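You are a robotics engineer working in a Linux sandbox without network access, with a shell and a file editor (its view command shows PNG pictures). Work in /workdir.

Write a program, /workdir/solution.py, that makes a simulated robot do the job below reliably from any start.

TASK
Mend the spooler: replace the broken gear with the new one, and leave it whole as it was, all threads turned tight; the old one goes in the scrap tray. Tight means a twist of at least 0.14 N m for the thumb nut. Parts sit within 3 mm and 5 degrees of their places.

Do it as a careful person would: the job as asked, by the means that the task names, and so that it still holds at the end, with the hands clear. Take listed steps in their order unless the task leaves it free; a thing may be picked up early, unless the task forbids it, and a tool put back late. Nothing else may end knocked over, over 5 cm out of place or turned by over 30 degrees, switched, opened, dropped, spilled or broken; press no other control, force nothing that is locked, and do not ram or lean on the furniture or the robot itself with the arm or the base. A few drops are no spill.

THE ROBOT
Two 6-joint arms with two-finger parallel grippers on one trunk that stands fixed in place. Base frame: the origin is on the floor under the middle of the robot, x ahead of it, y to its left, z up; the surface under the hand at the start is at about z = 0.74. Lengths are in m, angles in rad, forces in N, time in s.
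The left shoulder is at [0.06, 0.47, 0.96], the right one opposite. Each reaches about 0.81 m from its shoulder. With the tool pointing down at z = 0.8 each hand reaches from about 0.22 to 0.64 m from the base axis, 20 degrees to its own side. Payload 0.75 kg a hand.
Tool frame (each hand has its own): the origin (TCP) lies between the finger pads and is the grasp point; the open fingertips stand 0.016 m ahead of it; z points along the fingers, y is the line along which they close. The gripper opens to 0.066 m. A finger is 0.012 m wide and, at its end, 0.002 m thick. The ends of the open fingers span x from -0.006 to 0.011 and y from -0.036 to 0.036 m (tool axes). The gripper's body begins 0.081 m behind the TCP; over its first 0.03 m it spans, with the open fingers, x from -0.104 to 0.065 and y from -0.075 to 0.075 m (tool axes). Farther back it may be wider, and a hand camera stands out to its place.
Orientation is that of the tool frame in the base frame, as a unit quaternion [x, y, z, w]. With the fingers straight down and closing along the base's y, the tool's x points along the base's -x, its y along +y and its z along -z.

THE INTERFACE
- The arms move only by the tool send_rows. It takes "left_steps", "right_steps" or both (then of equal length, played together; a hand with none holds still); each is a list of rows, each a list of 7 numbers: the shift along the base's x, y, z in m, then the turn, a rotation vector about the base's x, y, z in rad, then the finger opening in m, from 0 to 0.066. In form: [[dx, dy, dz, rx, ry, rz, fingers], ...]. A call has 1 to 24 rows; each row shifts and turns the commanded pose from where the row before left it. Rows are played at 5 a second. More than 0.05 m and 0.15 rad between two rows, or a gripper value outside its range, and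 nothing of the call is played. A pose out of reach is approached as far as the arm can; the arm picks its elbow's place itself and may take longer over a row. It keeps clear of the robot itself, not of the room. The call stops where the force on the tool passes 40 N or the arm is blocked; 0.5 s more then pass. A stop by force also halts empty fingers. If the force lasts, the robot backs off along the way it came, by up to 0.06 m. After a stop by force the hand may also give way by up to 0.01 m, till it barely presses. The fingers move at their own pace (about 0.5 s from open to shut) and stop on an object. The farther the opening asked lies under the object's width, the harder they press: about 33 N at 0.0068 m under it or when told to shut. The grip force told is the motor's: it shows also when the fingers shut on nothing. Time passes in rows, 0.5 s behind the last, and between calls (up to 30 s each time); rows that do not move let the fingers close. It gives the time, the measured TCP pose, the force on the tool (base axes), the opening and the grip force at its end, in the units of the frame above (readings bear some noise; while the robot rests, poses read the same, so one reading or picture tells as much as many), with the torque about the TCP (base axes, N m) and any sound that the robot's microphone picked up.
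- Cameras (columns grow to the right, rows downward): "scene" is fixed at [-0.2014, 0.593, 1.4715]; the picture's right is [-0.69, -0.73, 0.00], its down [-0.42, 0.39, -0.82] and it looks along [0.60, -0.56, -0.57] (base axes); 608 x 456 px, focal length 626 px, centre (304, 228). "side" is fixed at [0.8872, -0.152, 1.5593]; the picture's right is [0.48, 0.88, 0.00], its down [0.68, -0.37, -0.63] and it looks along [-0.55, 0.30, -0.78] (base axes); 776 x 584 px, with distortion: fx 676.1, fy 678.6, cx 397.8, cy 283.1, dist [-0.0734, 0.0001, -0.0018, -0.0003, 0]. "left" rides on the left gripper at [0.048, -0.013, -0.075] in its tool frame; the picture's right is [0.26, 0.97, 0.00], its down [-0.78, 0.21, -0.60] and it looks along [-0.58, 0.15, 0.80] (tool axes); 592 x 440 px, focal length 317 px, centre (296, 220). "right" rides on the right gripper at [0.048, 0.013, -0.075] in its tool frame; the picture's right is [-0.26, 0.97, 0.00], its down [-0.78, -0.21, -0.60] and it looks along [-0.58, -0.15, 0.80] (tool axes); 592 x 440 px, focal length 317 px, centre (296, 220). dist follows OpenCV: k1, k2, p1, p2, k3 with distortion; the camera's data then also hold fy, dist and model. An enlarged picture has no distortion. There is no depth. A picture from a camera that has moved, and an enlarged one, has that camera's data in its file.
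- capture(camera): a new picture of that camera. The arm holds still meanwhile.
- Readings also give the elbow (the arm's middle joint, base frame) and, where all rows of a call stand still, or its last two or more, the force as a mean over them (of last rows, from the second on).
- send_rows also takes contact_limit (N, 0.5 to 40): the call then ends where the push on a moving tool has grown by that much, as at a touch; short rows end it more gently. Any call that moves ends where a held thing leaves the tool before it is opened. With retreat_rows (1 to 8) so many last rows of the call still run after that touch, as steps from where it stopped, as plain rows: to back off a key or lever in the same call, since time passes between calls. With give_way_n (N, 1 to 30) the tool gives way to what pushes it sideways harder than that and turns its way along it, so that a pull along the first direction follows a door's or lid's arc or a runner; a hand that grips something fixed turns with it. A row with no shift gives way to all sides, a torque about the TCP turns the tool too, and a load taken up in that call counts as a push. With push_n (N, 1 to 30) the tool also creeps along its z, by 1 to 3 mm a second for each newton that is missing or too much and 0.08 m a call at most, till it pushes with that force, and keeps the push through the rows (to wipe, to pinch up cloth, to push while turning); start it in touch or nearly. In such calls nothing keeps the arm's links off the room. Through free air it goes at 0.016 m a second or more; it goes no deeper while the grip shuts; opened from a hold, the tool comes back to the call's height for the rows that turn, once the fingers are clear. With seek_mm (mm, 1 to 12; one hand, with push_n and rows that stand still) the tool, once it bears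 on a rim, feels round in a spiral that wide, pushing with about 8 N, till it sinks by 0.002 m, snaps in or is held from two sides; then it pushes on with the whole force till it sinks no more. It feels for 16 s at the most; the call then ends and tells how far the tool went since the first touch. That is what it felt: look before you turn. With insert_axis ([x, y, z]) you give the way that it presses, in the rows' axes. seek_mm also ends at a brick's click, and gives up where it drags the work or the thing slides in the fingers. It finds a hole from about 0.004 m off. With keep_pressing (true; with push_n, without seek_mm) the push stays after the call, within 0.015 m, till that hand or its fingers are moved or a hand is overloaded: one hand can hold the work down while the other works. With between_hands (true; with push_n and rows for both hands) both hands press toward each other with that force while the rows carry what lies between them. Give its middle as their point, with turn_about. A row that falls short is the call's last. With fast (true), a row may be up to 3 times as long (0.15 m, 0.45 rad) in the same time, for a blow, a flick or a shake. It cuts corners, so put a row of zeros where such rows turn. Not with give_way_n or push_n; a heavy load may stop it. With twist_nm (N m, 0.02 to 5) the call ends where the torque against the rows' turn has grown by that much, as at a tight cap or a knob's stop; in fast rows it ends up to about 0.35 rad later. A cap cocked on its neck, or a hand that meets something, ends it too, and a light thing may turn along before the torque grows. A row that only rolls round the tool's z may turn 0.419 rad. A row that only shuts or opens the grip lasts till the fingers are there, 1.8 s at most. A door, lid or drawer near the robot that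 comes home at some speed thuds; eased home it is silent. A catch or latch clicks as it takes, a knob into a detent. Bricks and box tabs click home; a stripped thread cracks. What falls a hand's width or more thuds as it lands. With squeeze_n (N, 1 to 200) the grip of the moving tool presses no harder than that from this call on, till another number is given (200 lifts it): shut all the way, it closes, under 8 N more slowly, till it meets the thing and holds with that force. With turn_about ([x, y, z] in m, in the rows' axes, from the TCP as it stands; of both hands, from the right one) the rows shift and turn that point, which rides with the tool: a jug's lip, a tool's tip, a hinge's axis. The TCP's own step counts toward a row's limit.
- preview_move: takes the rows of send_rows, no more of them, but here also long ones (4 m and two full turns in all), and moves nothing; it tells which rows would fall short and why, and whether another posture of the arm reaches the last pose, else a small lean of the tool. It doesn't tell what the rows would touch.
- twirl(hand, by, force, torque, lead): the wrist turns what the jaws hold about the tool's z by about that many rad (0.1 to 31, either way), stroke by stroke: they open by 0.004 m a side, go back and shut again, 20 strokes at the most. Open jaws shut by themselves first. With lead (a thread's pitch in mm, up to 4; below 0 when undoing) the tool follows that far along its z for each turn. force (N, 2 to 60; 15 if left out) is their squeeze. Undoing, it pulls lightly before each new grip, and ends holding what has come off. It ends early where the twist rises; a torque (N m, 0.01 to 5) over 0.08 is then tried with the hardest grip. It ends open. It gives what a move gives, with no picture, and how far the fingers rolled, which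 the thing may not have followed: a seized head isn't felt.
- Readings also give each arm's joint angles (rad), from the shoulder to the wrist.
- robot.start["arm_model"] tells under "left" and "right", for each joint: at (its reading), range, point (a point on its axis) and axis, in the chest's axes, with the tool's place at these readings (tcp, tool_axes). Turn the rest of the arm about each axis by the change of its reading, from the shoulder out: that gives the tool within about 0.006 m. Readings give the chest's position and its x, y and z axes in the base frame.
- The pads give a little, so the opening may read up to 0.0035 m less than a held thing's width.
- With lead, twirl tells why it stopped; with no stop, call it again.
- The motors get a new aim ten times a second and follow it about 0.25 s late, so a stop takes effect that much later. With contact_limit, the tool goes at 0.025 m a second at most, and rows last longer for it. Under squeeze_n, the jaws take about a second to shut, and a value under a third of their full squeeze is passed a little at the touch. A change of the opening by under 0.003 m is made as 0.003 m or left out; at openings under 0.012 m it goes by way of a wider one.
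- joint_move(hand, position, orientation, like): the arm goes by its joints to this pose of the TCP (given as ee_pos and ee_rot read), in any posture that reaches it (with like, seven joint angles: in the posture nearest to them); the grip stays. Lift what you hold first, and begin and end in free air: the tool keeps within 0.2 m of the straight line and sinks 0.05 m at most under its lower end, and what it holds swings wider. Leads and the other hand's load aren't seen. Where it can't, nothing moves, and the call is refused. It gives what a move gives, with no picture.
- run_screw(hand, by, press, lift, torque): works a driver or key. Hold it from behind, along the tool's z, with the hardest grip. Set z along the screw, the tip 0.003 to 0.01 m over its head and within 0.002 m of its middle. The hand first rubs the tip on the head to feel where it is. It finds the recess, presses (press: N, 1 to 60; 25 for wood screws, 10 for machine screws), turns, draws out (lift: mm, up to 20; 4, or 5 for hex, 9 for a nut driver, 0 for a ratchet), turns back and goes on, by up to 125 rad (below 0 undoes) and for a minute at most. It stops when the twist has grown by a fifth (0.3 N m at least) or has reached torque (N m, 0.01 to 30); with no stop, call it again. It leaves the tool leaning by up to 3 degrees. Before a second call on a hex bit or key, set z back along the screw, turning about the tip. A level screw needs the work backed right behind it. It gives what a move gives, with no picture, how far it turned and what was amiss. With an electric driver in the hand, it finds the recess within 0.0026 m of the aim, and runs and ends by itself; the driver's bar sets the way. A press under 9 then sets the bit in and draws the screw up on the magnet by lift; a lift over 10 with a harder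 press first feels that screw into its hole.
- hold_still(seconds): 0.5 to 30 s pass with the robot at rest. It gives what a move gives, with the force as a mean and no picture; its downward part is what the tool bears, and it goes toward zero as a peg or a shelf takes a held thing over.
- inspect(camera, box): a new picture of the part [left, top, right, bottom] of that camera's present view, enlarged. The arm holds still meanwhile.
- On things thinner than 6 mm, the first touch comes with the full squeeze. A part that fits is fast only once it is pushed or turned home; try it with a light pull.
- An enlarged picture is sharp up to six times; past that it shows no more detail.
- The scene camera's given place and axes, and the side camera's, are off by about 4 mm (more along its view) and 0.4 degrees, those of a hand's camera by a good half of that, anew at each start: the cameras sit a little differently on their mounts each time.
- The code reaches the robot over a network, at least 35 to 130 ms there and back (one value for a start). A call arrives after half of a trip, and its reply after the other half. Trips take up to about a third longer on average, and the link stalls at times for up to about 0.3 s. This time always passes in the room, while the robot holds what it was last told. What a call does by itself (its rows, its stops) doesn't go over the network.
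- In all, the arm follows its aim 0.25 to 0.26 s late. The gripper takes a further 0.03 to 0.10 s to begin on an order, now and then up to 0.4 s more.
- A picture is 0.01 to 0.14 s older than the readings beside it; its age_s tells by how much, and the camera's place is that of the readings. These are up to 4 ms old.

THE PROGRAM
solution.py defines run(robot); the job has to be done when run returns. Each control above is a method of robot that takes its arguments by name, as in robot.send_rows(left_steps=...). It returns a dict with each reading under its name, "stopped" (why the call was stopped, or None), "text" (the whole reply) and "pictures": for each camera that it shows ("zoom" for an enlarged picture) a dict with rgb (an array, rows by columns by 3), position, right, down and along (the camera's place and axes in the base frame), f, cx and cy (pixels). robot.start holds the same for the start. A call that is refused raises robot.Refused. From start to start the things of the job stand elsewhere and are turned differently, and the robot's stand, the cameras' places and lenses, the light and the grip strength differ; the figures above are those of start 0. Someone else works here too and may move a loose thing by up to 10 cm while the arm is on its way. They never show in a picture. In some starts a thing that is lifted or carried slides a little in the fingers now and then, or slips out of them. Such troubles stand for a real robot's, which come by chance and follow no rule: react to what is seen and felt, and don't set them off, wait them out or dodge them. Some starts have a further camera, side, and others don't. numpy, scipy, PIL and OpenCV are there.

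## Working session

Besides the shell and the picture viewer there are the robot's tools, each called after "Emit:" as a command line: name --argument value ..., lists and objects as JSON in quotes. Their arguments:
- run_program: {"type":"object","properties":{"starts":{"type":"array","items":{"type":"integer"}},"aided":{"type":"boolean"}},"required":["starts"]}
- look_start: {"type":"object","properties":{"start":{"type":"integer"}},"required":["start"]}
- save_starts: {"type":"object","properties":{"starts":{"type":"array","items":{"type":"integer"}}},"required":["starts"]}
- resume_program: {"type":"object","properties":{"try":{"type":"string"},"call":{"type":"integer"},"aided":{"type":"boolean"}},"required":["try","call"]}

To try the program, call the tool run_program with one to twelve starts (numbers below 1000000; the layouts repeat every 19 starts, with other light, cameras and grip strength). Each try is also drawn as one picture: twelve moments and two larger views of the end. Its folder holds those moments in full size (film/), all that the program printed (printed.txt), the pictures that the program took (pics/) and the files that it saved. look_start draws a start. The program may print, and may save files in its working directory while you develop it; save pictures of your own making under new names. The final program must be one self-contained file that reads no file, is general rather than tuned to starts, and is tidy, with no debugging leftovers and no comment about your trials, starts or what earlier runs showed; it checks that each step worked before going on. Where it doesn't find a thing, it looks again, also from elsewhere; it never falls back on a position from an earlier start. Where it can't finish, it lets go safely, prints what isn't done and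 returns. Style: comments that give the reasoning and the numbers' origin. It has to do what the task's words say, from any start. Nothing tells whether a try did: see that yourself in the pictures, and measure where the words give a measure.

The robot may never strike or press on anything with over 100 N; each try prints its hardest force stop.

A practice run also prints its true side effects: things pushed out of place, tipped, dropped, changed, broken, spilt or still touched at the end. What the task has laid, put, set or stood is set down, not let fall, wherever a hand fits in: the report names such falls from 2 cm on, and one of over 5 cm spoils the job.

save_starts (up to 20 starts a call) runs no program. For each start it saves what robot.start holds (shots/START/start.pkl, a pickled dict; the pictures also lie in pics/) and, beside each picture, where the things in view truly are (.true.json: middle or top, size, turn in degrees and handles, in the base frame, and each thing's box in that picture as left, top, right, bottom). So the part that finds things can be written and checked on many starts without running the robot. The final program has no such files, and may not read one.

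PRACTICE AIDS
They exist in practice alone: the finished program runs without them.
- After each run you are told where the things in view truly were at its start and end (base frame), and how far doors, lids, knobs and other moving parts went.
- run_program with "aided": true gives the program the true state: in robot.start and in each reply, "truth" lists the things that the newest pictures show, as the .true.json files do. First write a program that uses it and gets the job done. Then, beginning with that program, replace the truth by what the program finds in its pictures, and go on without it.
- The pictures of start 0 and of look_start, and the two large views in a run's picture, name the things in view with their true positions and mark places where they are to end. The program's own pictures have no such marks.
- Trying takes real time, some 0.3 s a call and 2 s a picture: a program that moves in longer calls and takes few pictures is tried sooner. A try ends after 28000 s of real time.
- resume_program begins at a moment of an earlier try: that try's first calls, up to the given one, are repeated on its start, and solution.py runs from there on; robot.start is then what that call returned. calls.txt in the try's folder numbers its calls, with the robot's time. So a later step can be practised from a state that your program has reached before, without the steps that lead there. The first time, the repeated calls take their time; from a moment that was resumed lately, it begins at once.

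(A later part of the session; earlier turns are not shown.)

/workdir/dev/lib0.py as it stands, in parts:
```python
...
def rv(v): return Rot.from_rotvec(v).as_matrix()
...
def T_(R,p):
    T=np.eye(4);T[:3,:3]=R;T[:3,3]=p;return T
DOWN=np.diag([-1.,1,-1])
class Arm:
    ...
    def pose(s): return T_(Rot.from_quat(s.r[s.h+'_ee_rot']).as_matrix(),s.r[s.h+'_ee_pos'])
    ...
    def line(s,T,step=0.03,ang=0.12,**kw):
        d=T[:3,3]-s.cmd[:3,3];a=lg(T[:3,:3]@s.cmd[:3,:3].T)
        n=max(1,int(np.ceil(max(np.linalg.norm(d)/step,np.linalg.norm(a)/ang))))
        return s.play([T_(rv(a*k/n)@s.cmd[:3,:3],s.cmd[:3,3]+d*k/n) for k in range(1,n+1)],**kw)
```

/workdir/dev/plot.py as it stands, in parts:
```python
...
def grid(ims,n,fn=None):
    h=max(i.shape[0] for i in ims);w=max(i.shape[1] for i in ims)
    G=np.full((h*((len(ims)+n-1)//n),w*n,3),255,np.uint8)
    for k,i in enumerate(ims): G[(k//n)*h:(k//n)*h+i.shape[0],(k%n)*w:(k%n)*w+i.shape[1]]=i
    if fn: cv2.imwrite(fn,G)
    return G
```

View /tmp/a.png

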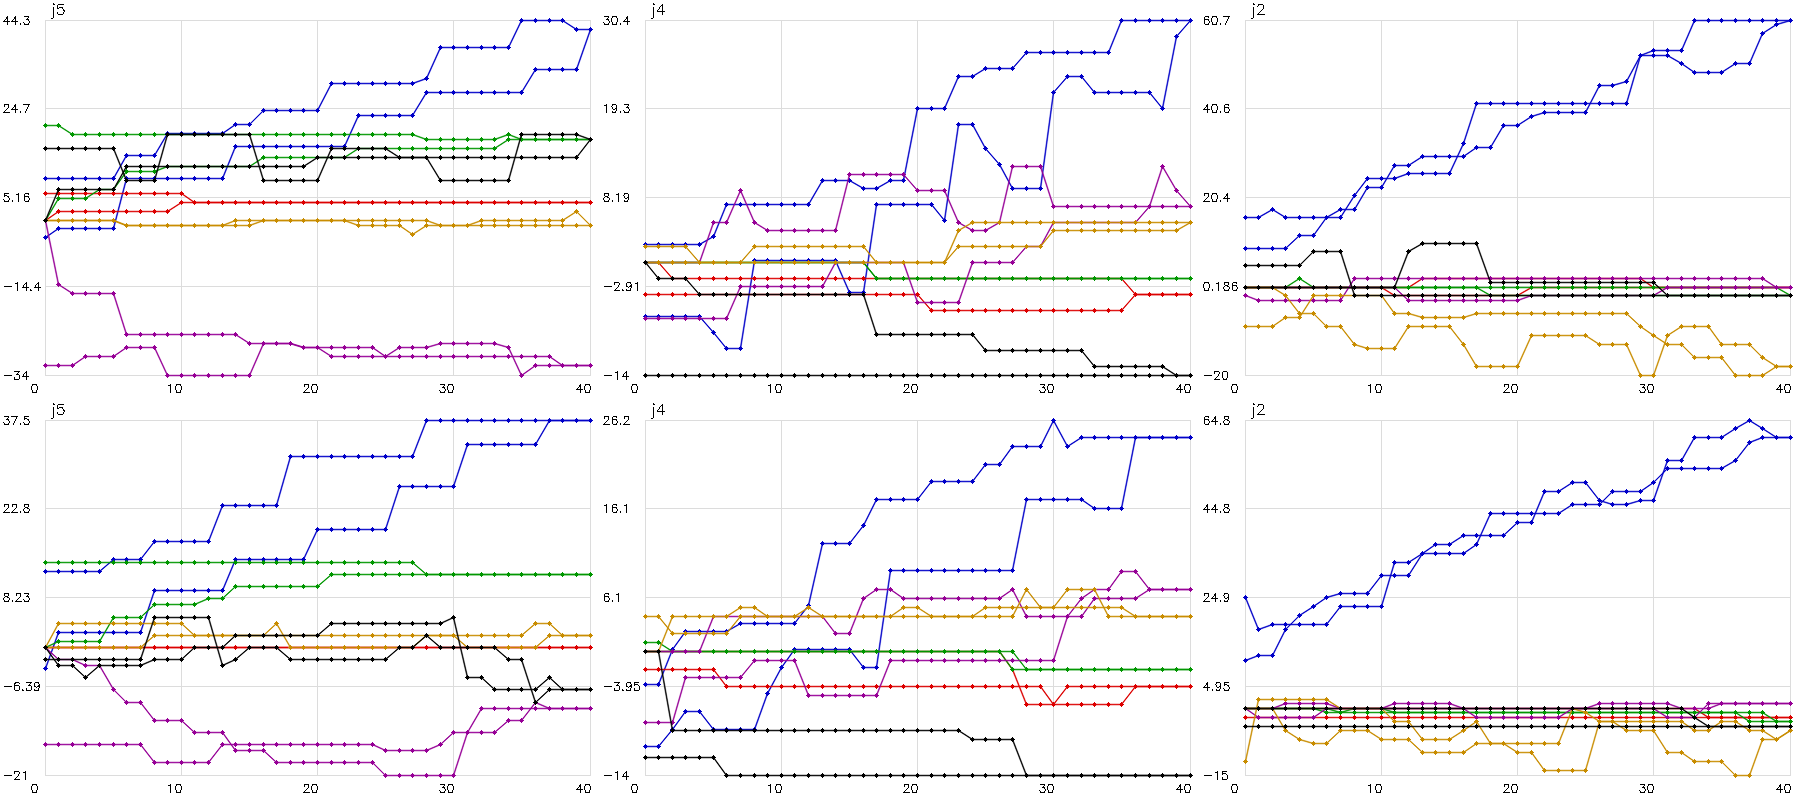

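```bash
cd /workdir; cat >> dev/lib0.py <<'E'
def camT(p): return T_(Rot.from_matrix(np.array([p['right'],p['down'],p['along']]).T).as_matrix(),p['position'])
def Rz(a): return rv([0,0,np.radians(a)])
def Ry(a): return rv([0,np.radians(a),0])
def Rx(a): return rv([np.radians(a),0,0])
inv=np.linalg.inv
def proj(p,T,X):
    X=(np.atleast_2d(X)-T[:3,3])@T[:3,:3]
    return X[:,:2]/X[:,2:]*p['f']+[p['cx'],p['cy']]
def save(name,obj): pickle.dump(obj,open(name+'.pkl','wb'))
E
cat > dev/exp1.py <<'E'
def run(robot):
    a=Arm(robot,'left')
    X=inv(a.pose())@camT(robot.start['pictures']['left'])
    tr={t['name']:t for t in robot.start['truth']}
    c=np.array(tr['gear cover']['centre'])
    shots=[]
    for yaw,tilt,dist,tgt in [(0,0,0.25,c),(0,20,0.22,c),(0,40,0.22,c),(0,50,0.2,c+[0,0,0.02]),(-40,35,0.24,c),(-80,35,0.26,c),(-80,10,0.26,c),(-40,0,0.25,c),(30,10,0.25,c),(0,-15,0.26,c)]:
        R=Rz(yaw)@Ry(-tilt)@DOWN
        d=np.array([0,-0.40,1]);d/=np.linalg.norm(d)
        cam=tgt-R@X[:3,:3]@d*dist
        T=T_(R,cam-R@X[:3,3])
        print(yaw,tilt,T[:3,3],cam)
        a.line(T)
        print(a.pose()[:3,3])
        r=robot.capture(camera='left');p=r['pictures']['left'];shots.append((a.pose(),p))
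        for off,s in ((np.array([0,0.055,0.01]),0.075),(np.array([0,-0.045,0.01]),0.075)):
            u=proj(p,camT(p),c+off)[0];h=s*p['f']/dist
            box=[max(0,int(u[0]-h)),max(0,int(u[1]-h*.74)),int(u[0]+h),int(u[1]+h*.74)]
            shots.append((a.pose(),robot.inspect(camera='left',box=box)['pictures']['zoom']))
    save('shots',shots)
E
cat dev/lib0.py dev/exp1.py > solution.py
```

```text
(no output)
```

Emit:
run_program --starts '[8]' --aided true

```text
start 8: the program ran to its end; ended at 21 s after 40 calls; force stops 0; side effects: none; picture: runs/007_start8/film.png
truly, at the start (base frame, m): crank gear middle [0.37, 0.122, 0.773], turned -90.0 degrees; spindle gear middle [0.37, 0.026, 0.773], turned -90.0 degrees; new gear middle [0.225, 0.051, 0.746], turned -61.0 degrees; gear cover middle [0.37, 0.082, 0.773], turned -90.0 degrees; thumb nut middle [0.37, 0.064, 0.782], turned -90.0 degrees; spooler crank middle [0.37, 0.145, 0.805], turned -90.0 degrees; winding cone middle [0.37, 0.026, 0.826], turned -90.0 degrees; broken gear middle [0.37, 0.064, 0.762], turned -82.0 degrees; scrap tray top [0.244, 0.302, 0.744], turned -66.0 degrees; leaflet middle [0.589, 0.182, 0.873], turned -92.0 degrees; scrap tray middle [0.244, 0.302, 0.755], turned -66.0 degrees
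truly, at the end (base frame, m): crank gear middle [0.37, 0.122, 0.773], turned -90.0 degrees; spindle gear middle [0.37, 0.026, 0.773], turned -90.0 degrees; new gear middle [0.225, 0.051, 0.746], turned -61.0 degrees; gear cover middle [0.37, 0.082, 0.773], turned -90.0 degrees; thumb nut middle [0.37, 0.064, 0.782], turned -90.0 degrees; spooler crank middle [0.37, 0.145, 0.805], turned -90.0 degrees; winding cone middle [0.37, 0.026, 0.826], turned -90.0 degrees; broken gear middle [0.37, 0.064, 0.762], turned -82.0 degrees; scrap tray top [0.244, 0.302, 0.744], turned -66.0 degrees; leaflet middle [0.589, 0.182, 0.873], turned -92.0 degrees; scrap tray middle [0.244, 0.302, 0.755], turned -66.0 degrees
0 0 [0.3552 0.0785 0.9402] [0.308  0.0656 1.0146]
[0.3521 0.0831 0.9384]
0 20 [0.3158 0.0805 0.9004] [0.246  0.0675 0.9541]
[0.3135 0.0828 0.8906]
0 40 [0.2755 0.0805 0.8742] [0.1915 0.0675 0.9008]
[0.2742 0.0813 0.8767]
0 50 [0.2774 0.0818 0.8676] [0.19   0.0689 0.8792]
[0.2762 0.0822 0.8702]
-40 35 [0.2912 0.1444 0.895 ] [0.2206 0.1868 0.9288]
[0.2903 0.146  0.891 ]
-80 35 [0.3459 0.1951 0.908 ] [0.319  0.273  0.9418]
[0.3417 0.1989 0.9087]
-80 10 [0.3576 0.1283 0.9442] [0.3346 0.1846 1.0093]
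[0.3543 0.1326 0.9436]
-40 0 [0.3564 0.0888 0.9402] [0.3119 0.1093 1.0146]
[0.3545 0.0919 0.9393]
30 10 [0.334  0.0572 0.9351] [0.289  0.0162 1.0002]
[0.3324 0.0603 0.934 ]
0 -15 [0.3991 0.0779 0.9483] [0.3727 0.0649 1.0324]
[0.3984 0.0797 0.946 ]
```

```bash
cd /workdir; python3 - <<'E'
import sys,glob,pickle;sys.path.insert(0,'dev')
from plot import *
S=pickle.load(open(glob.glob('runs/007*/shots.pkl')[0],'rb'))
grid([p['rgb'][...,::-1] for T,p in S[::3]],4,'/tmp/a.png')
grid([S[i][1]['rgb'][...,::-1] for i in (7,8,10,11,13,14)],3,'/tmp/b.png')
E
```

```text
(no output)
```

View /tmp/a.png

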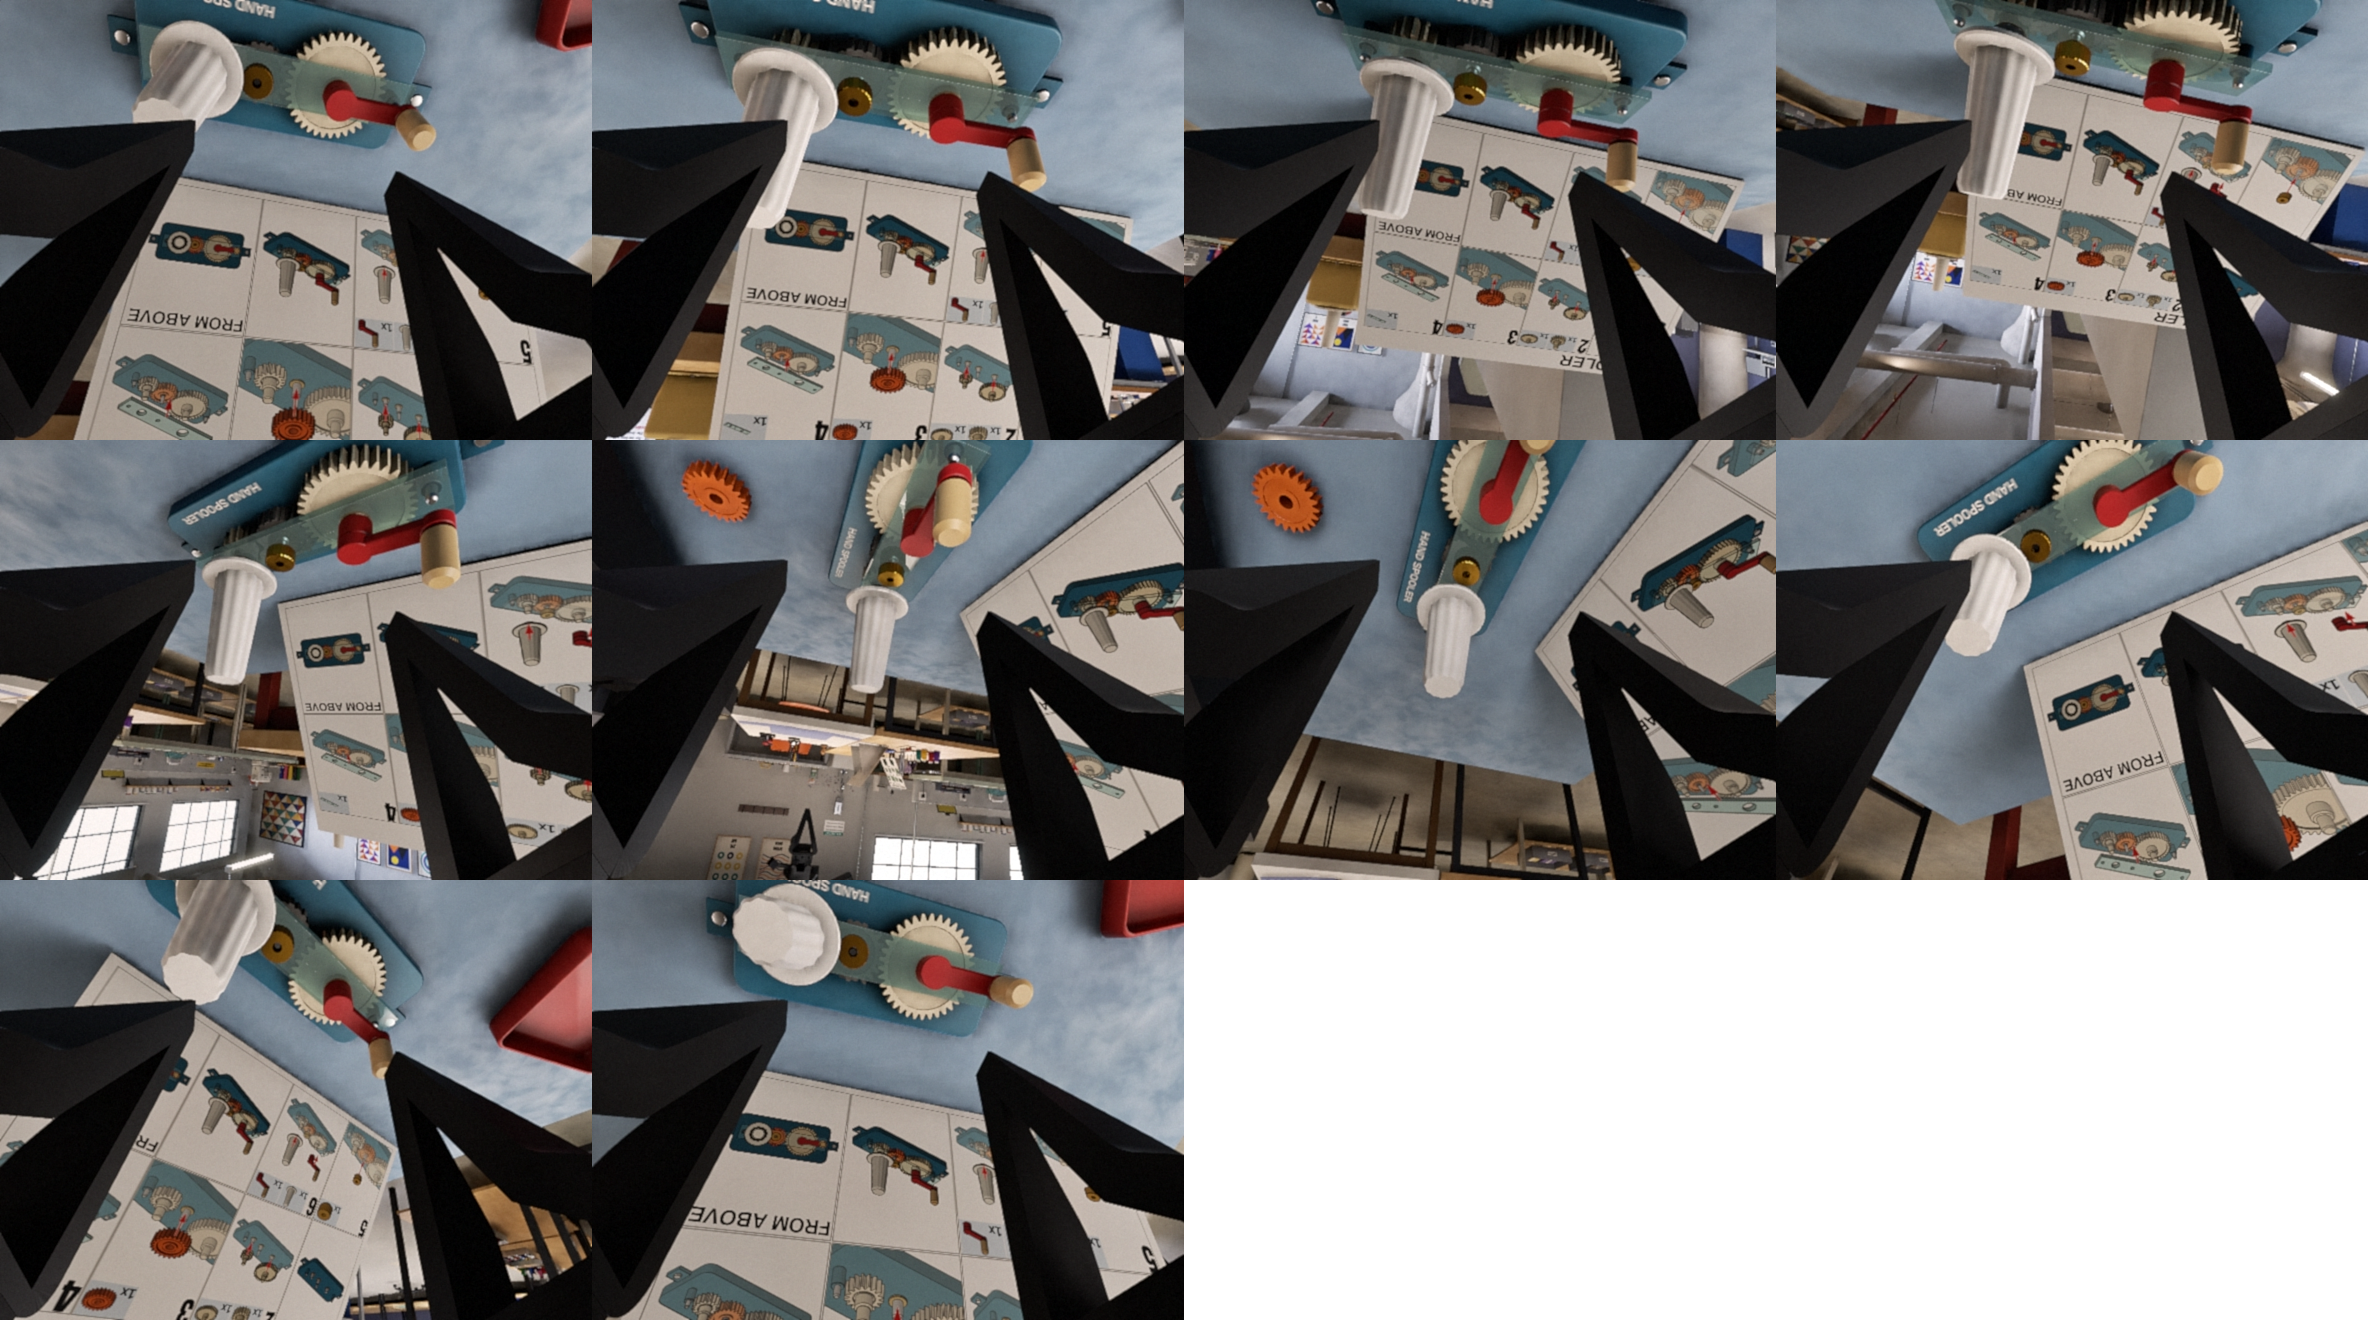

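View /tmp/b.png

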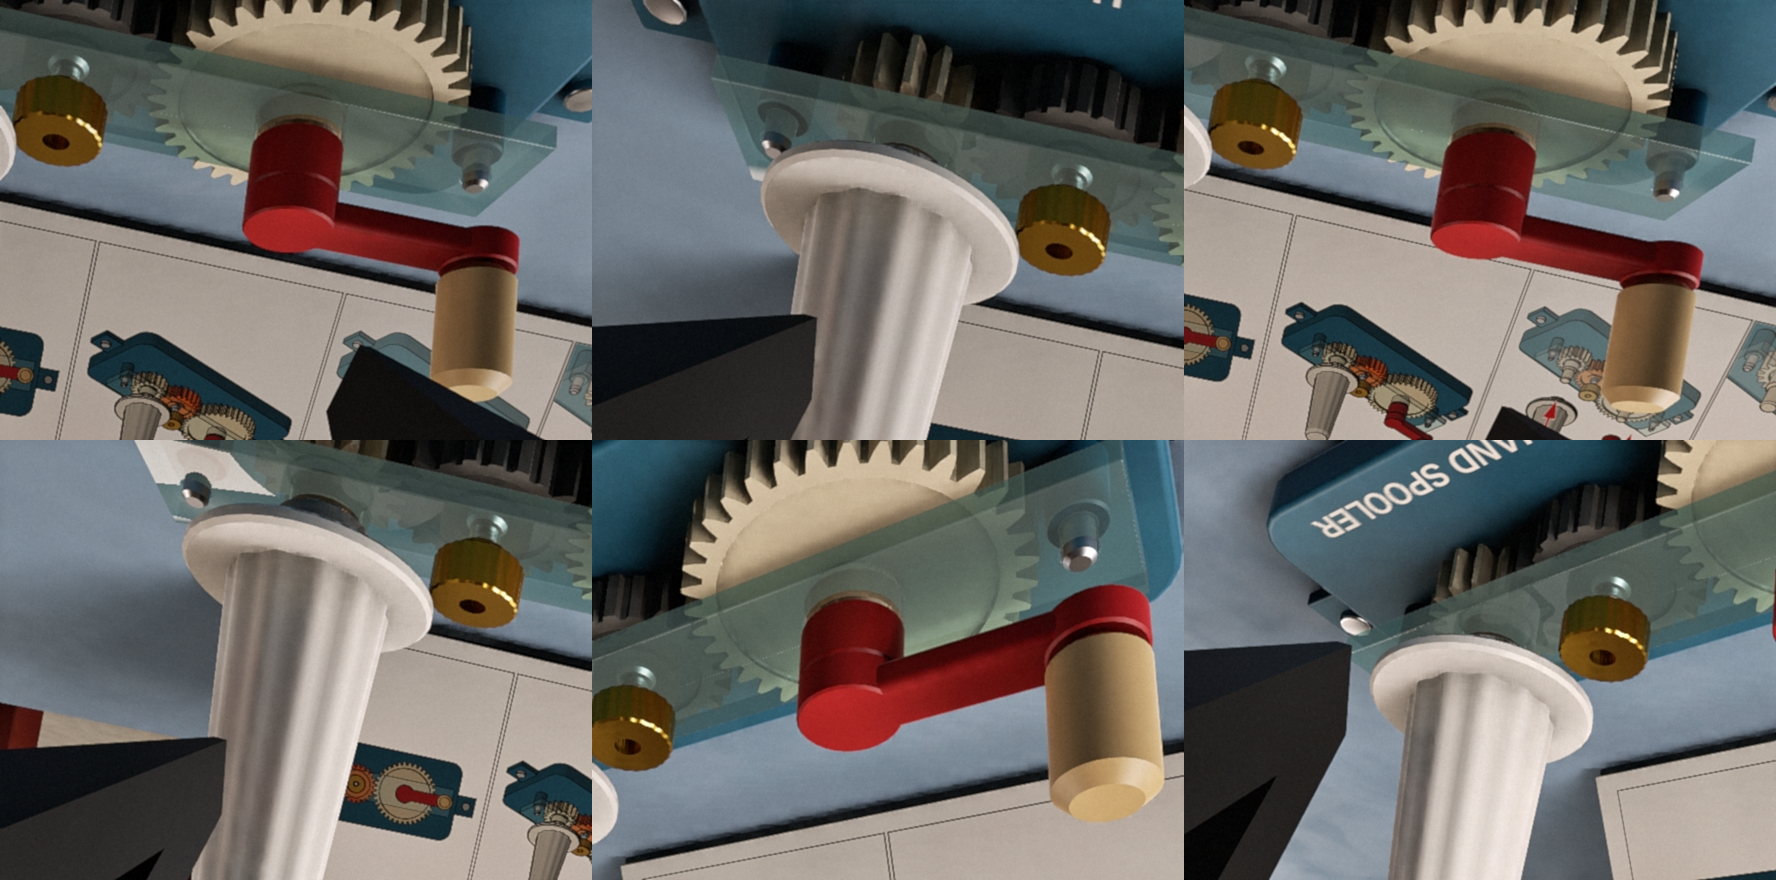

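```bash
cd /workdir; cat > /tmp/t.py <<'E'
import sys,glob,pickle;sys.path.insert(0,'dev')
from plot import *
from lib0 import *
S=pickle.load(open(glob.glob('runs/007*/shots.pkl')[0],'rb'))
O=np.array([0.37,0.064,0.74])
def circ(y,z,r,n=40):
    a=np.linspace(0,2*np.pi,n);return O+np.c_[r*np.cos(a),y+r*np.sin(a),z+0*a]
out=[]
for i in (0,3,6,15,21,27):
    T,p=S[i];im=p['rgb'][...,::-1].copy()
    for C in (circ(0,0.049,0.011),circ(0.058,0.028,0.0355),circ(-0.038,0.134,0.015),circ(-0.038,0.054,0.029),circ(0.058,0.06,0.011)):
        u=proj(p,camT(p),C);cv2.polylines(im,[np.int32(u*16)],False,(0,255,0),1,cv2.LINE_AA,4)
    out.append(im)
grid(out,3,'/tmp/a.png')
E
python3 /tmp/t.py
```

```text
(no output)
```

View /tmp/a.png

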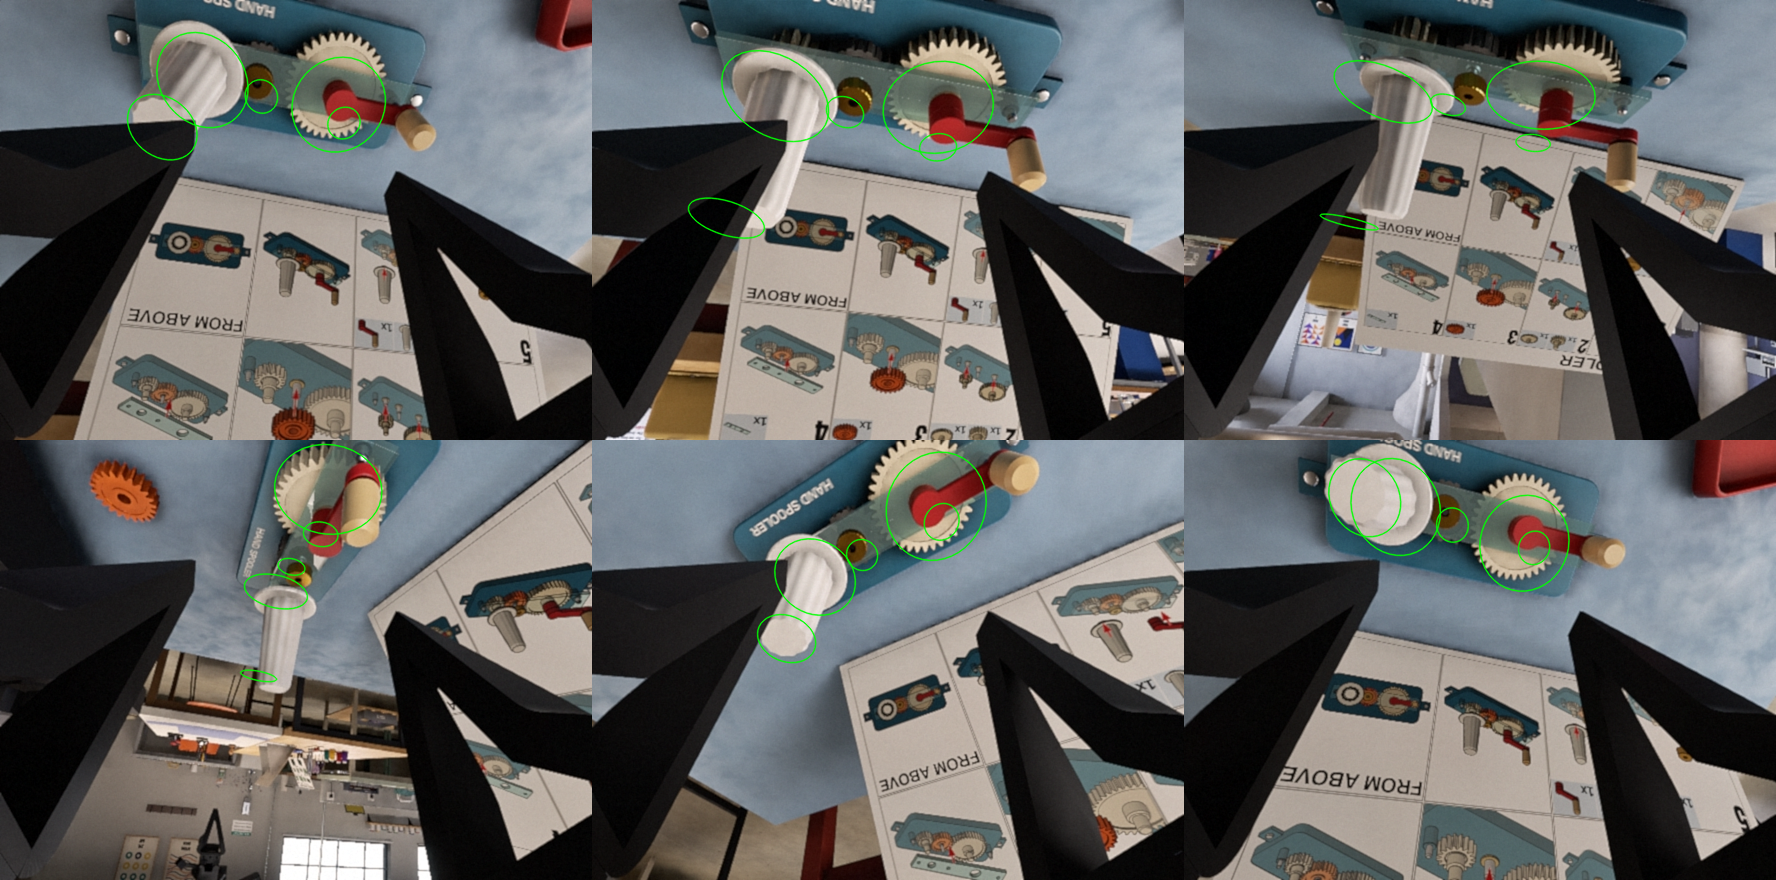

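```bash
cd /workdir; cat > dev/exp1.py <<'E'
def run(robot):
    tr={t['name']:t for t in robot.start['truth']}
    c=np.array(tr['gear cover']['centre'])
    shots=[]
    for cam in ('scene','side'):
        p=robot.start['pictures'][cam]
        for off,s in ((c+[0,0,0.02],0.15),(c+[0,0.06,0.01],0.085),(c+[0,-0.06,0.02],0.085),(np.array(tr['new gear']['centre']),0.05)):
            u=proj(p,camT(p),off)[0];h=s*p['f']/np.linalg.norm(off-p['position'])
            box=[int(u[0]-h),int(u[1]-h*.75),int(u[0]+h),int(u[1]+h*.75)]
            try: shots.append(robot.inspect(camera=cam,box=box)['pictures']['zoom'])
            except robot.Refused as e: print(e)
    save('shots',(tr,shots))
E
cat dev/lib0.py dev/exp1.py > solution.py
```

```text
(no output)
```

Emit:
run_program --starts '[1,4,14,15]' --aided true

```text
start 1: the program ran to its end; ended at 1 s after 8 calls; force stops 0; side effects: none; picture: runs/008_start1/film.png
truly, at the start (base frame, m): crank gear middle [0.47, 0.122, 0.773], turned -90.0 degrees; spindle gear middle [0.47, 0.026, 0.773], turned -90.0 degrees; new gear middle [0.314, -0.072, 0.746], turned -19.0 degrees; gear cover middle [0.47, 0.082, 0.773], turned -90.0 degrees; thumb nut middle [0.47, 0.064, 0.782], turned -90.0 degrees; spooler crank middle [0.47, 0.145, 0.805], turned -90.0 degrees; winding cone middle [0.47, 0.026, 0.826], turned -90.0 degrees; broken gear middle [0.47, 0.064, 0.762], turned -82.0 degrees; scrap tray top [0.338, 0.305, 0.744], turned -51.0 degrees; scrap tray middle [0.338, 0.305, 0.755], turned -51.0 degrees; leaflet middle [0.64, 0.083, 0.873], turned -84.0 degrees
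truly, at the end (base frame, m): crank gear middle [0.47, 0.122, 0.773], turned -90.0 degrees; spindle gear middle [0.47, 0.026, 0.773], turned -90.0 degrees; new gear middle [0.314, -0.072, 0.746], turned -19.0 degrees; gear cover middle [0.47, 0.082, 0.773], turned -90.0 degrees; thumb nut middle [0.47, 0.064, 0.782], turned -90.0 degrees; spooler crank middle [0.47, 0.145, 0.805], turned -90.0 degrees; winding cone middle [0.47, 0.026, 0.826], turned -90.0 degrees; broken gear middle [0.47, 0.064, 0.762], turned -82.0 degrees; scrap tray top [0.338, 0.305, 0.744], turned -51.0 degrees; scrap tray middle [0.338, 0.305, 0.755], turned -51.0 degrees; leaflet middle [0.64, 0.083, 0.873], turned -84.0 degrees

start 4: the program ran to its end; ended at 1 s after 8 calls; force stops 0; side effects: none; picture: runs/008_start4/film.png
truly, at the start (base frame, m): crank gear middle [0.42, 0.022, 0.773], turned -90.0 degrees; spindle gear middle [0.42, -0.074, 0.773], turned -90.0 degrees; new gear middle [0.415, -0.209, 0.746], turned -175.0 degrees; gear cover middle [0.42, -0.018, 0.773], turned -90.0 degrees; thumb nut middle [0.42, -0.036, 0.782], turned -90.0 degrees; spooler crank middle [0.42, 0.045, 0.805], turned -90.0 degrees; winding cone middle [0.42, -0.074, 0.826], turned -90.0 degrees; broken gear middle [0.42, -0.036, 0.762], turned -82.0 degrees; scrap tray top [0.462, 0.225, 0.744], turned -114.0 degrees; scrap tray middle [0.462, 0.225, 0.755], turned -114.0 degrees; leaflet middle [0.652, -0.013, 0.873], turned -89.0 degrees
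truly, at the end (base frame, m): crank gear middle [0.42, 0.022, 0.773], turned -90.0 degrees; spindle gear middle [0.42, -0.074, 0.773], turned -90.0 degrees; new gear middle [0.415, -0.209, 0.746], turned -175.0 degrees; gear cover middle [0.42, -0.018, 0.773], turned -90.0 degrees; thumb nut middle [0.42, -0.036, 0.782], turned -90.0 degrees; spooler crank middle [0.42, 0.045, 0.805], turned -90.0 degrees; winding cone middle [0.42, -0.074, 0.826], turned -90.0 degrees; broken gear middle [0.42, -0.036, 0.762], turned -82.0 degrees; scrap tray top [0.462, 0.225, 0.744], turned -114.0 degrees; scrap tray middle [0.462, 0.225, 0.755], turned -114.0 degrees; leaflet middle [0.652, -0.013, 0.873], turned -89.0 degrees

start 14: the program ran to its end; ended at 1 s after 8 calls; force stops 0; side effects: none; picture: runs/008_start14/film.png
truly, at the start (base frame, m): crank gear middle [0.47, 0.122, 0.773], turned -90.0 degrees; spindle gear middle [0.47, 0.026, 0.773], turned -90.0 degrees; new gear middle [0.351, 0.066, 0.746], turned 50.0 degrees; gear cover middle [0.47, 0.082, 0.773], turned -90.0 degrees; thumb nut middle [0.47, 0.064, 0.782], turned -90.0 degrees; spooler crank middle [0.47, 0.145, 0.805], turned -90.0 degrees; winding cone middle [0.47, 0.026, 0.826], turned -90.0 degrees; broken gear middle [0.47, 0.064, 0.762], turned -82.0 degrees; scrap tray top [0.362, 0.265, 0.744], turned -83.0 degrees; scrap tray middle [0.362, 0.265, 0.755], turned -83.0 degrees; leaflet middle [0.657, 0.011, 0.873], turned -91.0 degrees
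truly, at the end (base frame, m): crank gear middle [0.47, 0.122, 0.773], turned -90.0 degrees; spindle gear middle [0.47, 0.026, 0.773], turned -90.0 degrees; new gear middle [0.351, 0.066, 0.746], turned 50.0 degrees; gear cover middle [0.47, 0.082, 0.773], turned -90.0 degrees; thumb nut middle [0.47, 0.064, 0.782], turned -90.0 degrees; spooler crank middle [0.47, 0.145, 0.805], turned -90.0 degrees; winding cone middle [0.47, 0.026, 0.826], turned -90.0 degrees; broken gear middle [0.47, 0.064, 0.762], turned -82.0 degrees; scrap tray top [0.362, 0.265, 0.744], turned -83.0 degrees; scrap tray middle [0.362, 0.265, 0.755], turned -83.0 degrees; leaflet middle [0.657, 0.011, 0.873], turned -91.0 degrees

start 15: the program ran to its end; ended at 0 s after 8 calls; force stops 0; side effects: none; picture: runs/008_start15/film.png
truly, at the start (base frame, m): crank gear middle [0.47, 0.172, 0.773], turned -90.0 degrees; spindle gear middle [0.47, 0.076, 0.773], turned -90.0 degrees; new gear middle [0.304, -0.025, 0.746], turned -24.0 degrees; gear cover middle [0.47, 0.132, 0.773], turned -90.0 degrees; thumb nut middle [0.47, 0.114, 0.782], turned -90.0 degrees; spooler crank middle [0.47, 0.195, 0.805], turned -90.0 degrees; winding cone middle [0.47, 0.076, 0.826], turned -90.0 degrees; broken gear middle [0.47, 0.114, 0.762], turned -82.0 degrees; scrap tray top [0.417, 0.425, 0.744], turned -102.0 degrees; scrap tray middle [0.417, 0.425, 0.755], turned -102.0 degrees; leaflet middle [0.671, 0.249, 0.873], turned -93.0 degrees
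truly, at the end (base frame, m): crank gear middle [0.47, 0.172, 0.773], turned -90.0 degrees; spindle gear middle [0.47, 0.076, 0.773], turned -90.0 degrees; new gear middle [0.304, -0.025, 0.746], turned -24.0 degrees; gear cover middle [0.47, 0.132, 0.773], turned -90.0 degrees; thumb nut middle [0.47, 0.114, 0.782], turned -90.0 degrees; spooler crank middle [0.47, 0.195, 0.805], turned -90.0 degrees; winding cone middle [0.47, 0.076, 0.826], turned -90.0 degrees; broken gear middle [0.47, 0.114, 0.762], turned -82.0 degrees; scrap tray top [0.417, 0.425, 0.744], turned -102.0 degrees; scrap tray middle [0.417, 0.425, 0.755], turned -102.0 degrees; leaflet middle [0.671, 0.249, 0.873], turned -93.0 degrees
```

```bash
cd /workdir; python3 - <<'E'
import sys,glob,pickle;sys.path.insert(0,'dev')
from plot import *
ims=[]
for f in sorted(glob.glob('runs/008*/shots.pkl')):
    tr,S=pickle.load(open(f,'rb'));print(f,len(S),[(round(p['f']),p['along'].round(2)) for p in S[::4]])
    ims+=[cv2.resize(p['rgb'][...,::-1],(500,375)) for p in S[::4]]
grid(ims,4,'/tmp/a.png')
E
```

```text
runs/008_start1/shots.pkl 8 [(1676, array([-0.51,  0.35, -0.78])), (2371, array([ 0.19,  0.58, -0.79]))]
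runs/008_start14/shots.pkl 8 [(1813, array([-0.24, -0.62, -0.75])), (5752, array([ 0.52,  0.56, -0.64]))]
runs/008_start15/shots.pkl 8 [(1685, array([-0.52,  0.36, -0.78])), (3568, array([ 0.42, -0.67, -0.62]))]
runs/008_start4/shots.pkl 8 [(1868, array([-0.47, -0.36, -0.8 ])), (2413, array([ 0.66, -0.68, -0.33]))]
```

View /tmp/a.png

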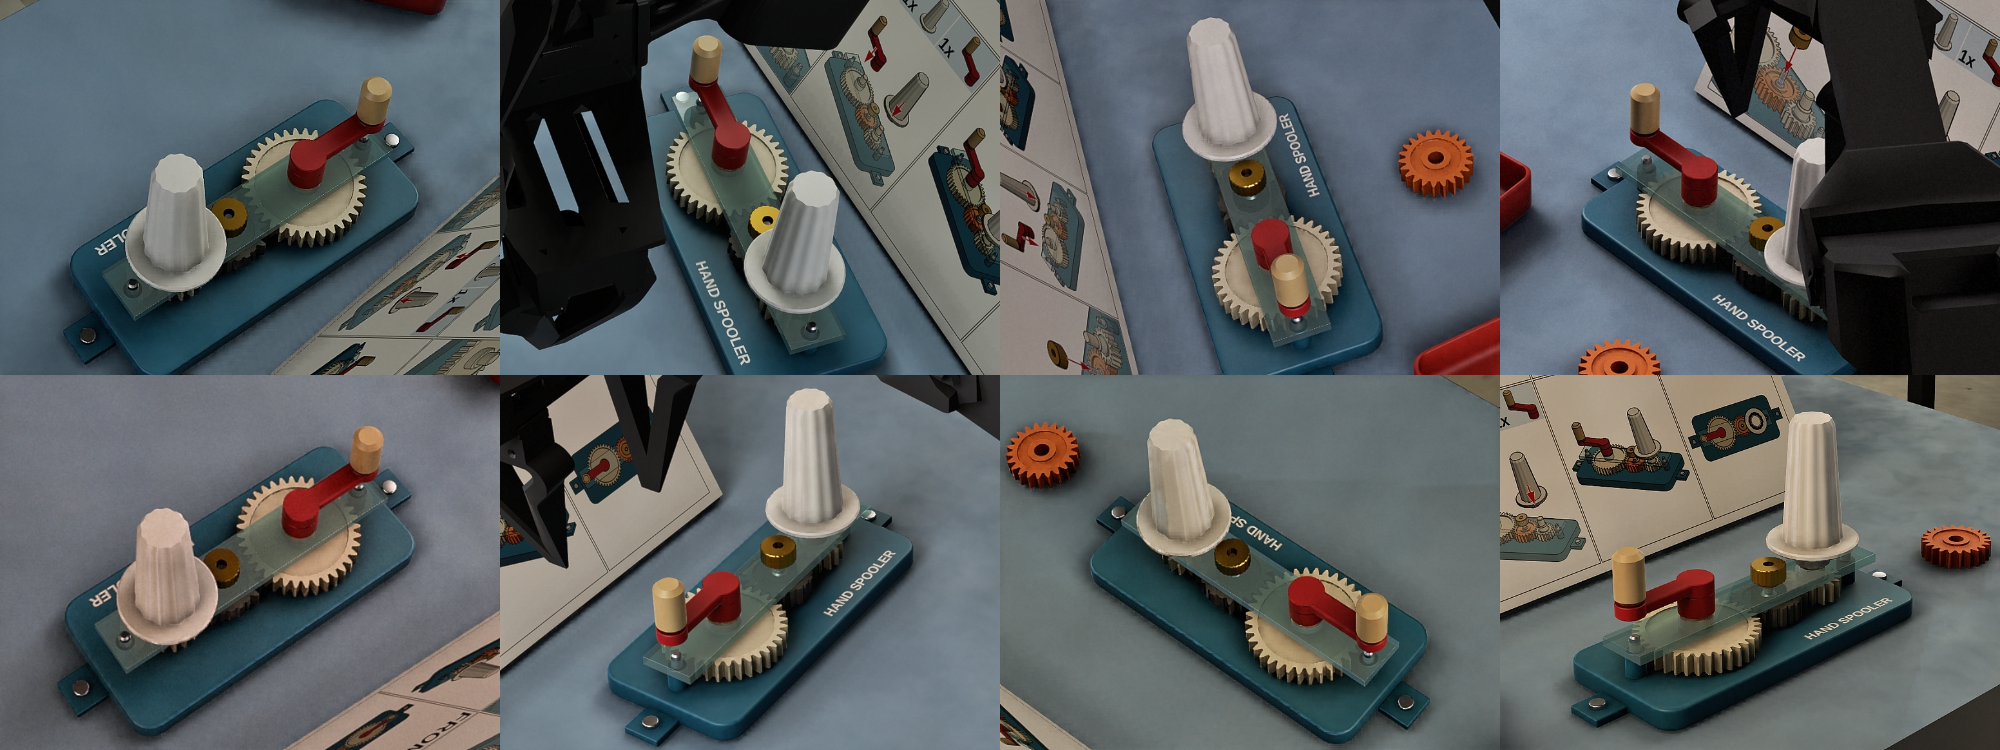

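```bash
cd /workdir; cat > dev/rect.py <<'E'
import sys,glob,pickle;sys.path.insert(0,'/workdir/dev')
from plot import *
from lib0 import *
def rectify(p,T,z,xr=(-.06,.06),yr=(-.125,.155),s=6000,gridmm=10):
    # T: camera pose in the object frame. picture: columns = y, rows = x
    Y,X=np.meshgrid(np.arange(yr[0],yr[1],1/s),np.arange(xr[0],xr[1],1/s))
    u=proj(p,T,np.c_[X.ravel(),Y.ravel(),np.full(X.size,z)]).reshape(*X.shape,2).astype(np.float32)
    im=cv2.remap(p['rgb'][...,::-1],u[...,0]-.5,u[...,1]-.5,cv2.INTER_CUBIC)
    im=np.clip(255*(im/255.)**0.75,0,255).astype(np.uint8)
    ov=im.copy()
    for v in range(-300,300,gridmm):
        c=int(round((v/1000-yr[0])*s));r=int(round((v/1000-xr[0])*s))
        cv2.line(ov,(c,0),(c,9999),(0,255,255));cv2.line(ov,(0,r),(9999,r),(0,255,255))
        cv2.putText(im,str(v),(c+2,10),0,0.35,(0,0,0));cv2.putText(im,str(v),(0,r-2),0,0.35,(0,0,0))
    return cv2.addWeighted(im,0.75,ov,0.25,0)
def fixed_views():
    out=[]
    for st,k,px in ((1,0,(229,213)),(15,0,(221,187)),(4,0,(232,177)),(15,4,(277,171)),(4,4,(268,190)),(14,0,(247,173))):
        tr,S=pickle.load(open(f'/workdir/runs/008_start{st}/shots.pkl','rb'));p=S[k]
        O=np.array(tr['thumb nut']['centre']);O[2]=0.74
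        T=camT(p);T[:3,3]-=O
        u=(np.array(px)+.5)*p['rgb'].shape[1]/500
        d=T[:3,:3]@np.r_[(u-[p['cx'],p['cy']])/p['f'],1];d/=np.linalg.norm(d)
        N=np.array([0,0,0.049]);T[:3,3]=N-d*np.linalg.norm(N-T[:3,3])
        out.append((p,T,S[k:k+4]))
    return out
E
python3 - <<'E'
import sys;sys.path.insert(0,'dev')
from rect import *
V=fixed_views()
grid([rectify(V[i][0],V[i][1],0.014) for i in (0,3)],1,'/tmp/a.png')
E
```

```text
(no output)
```

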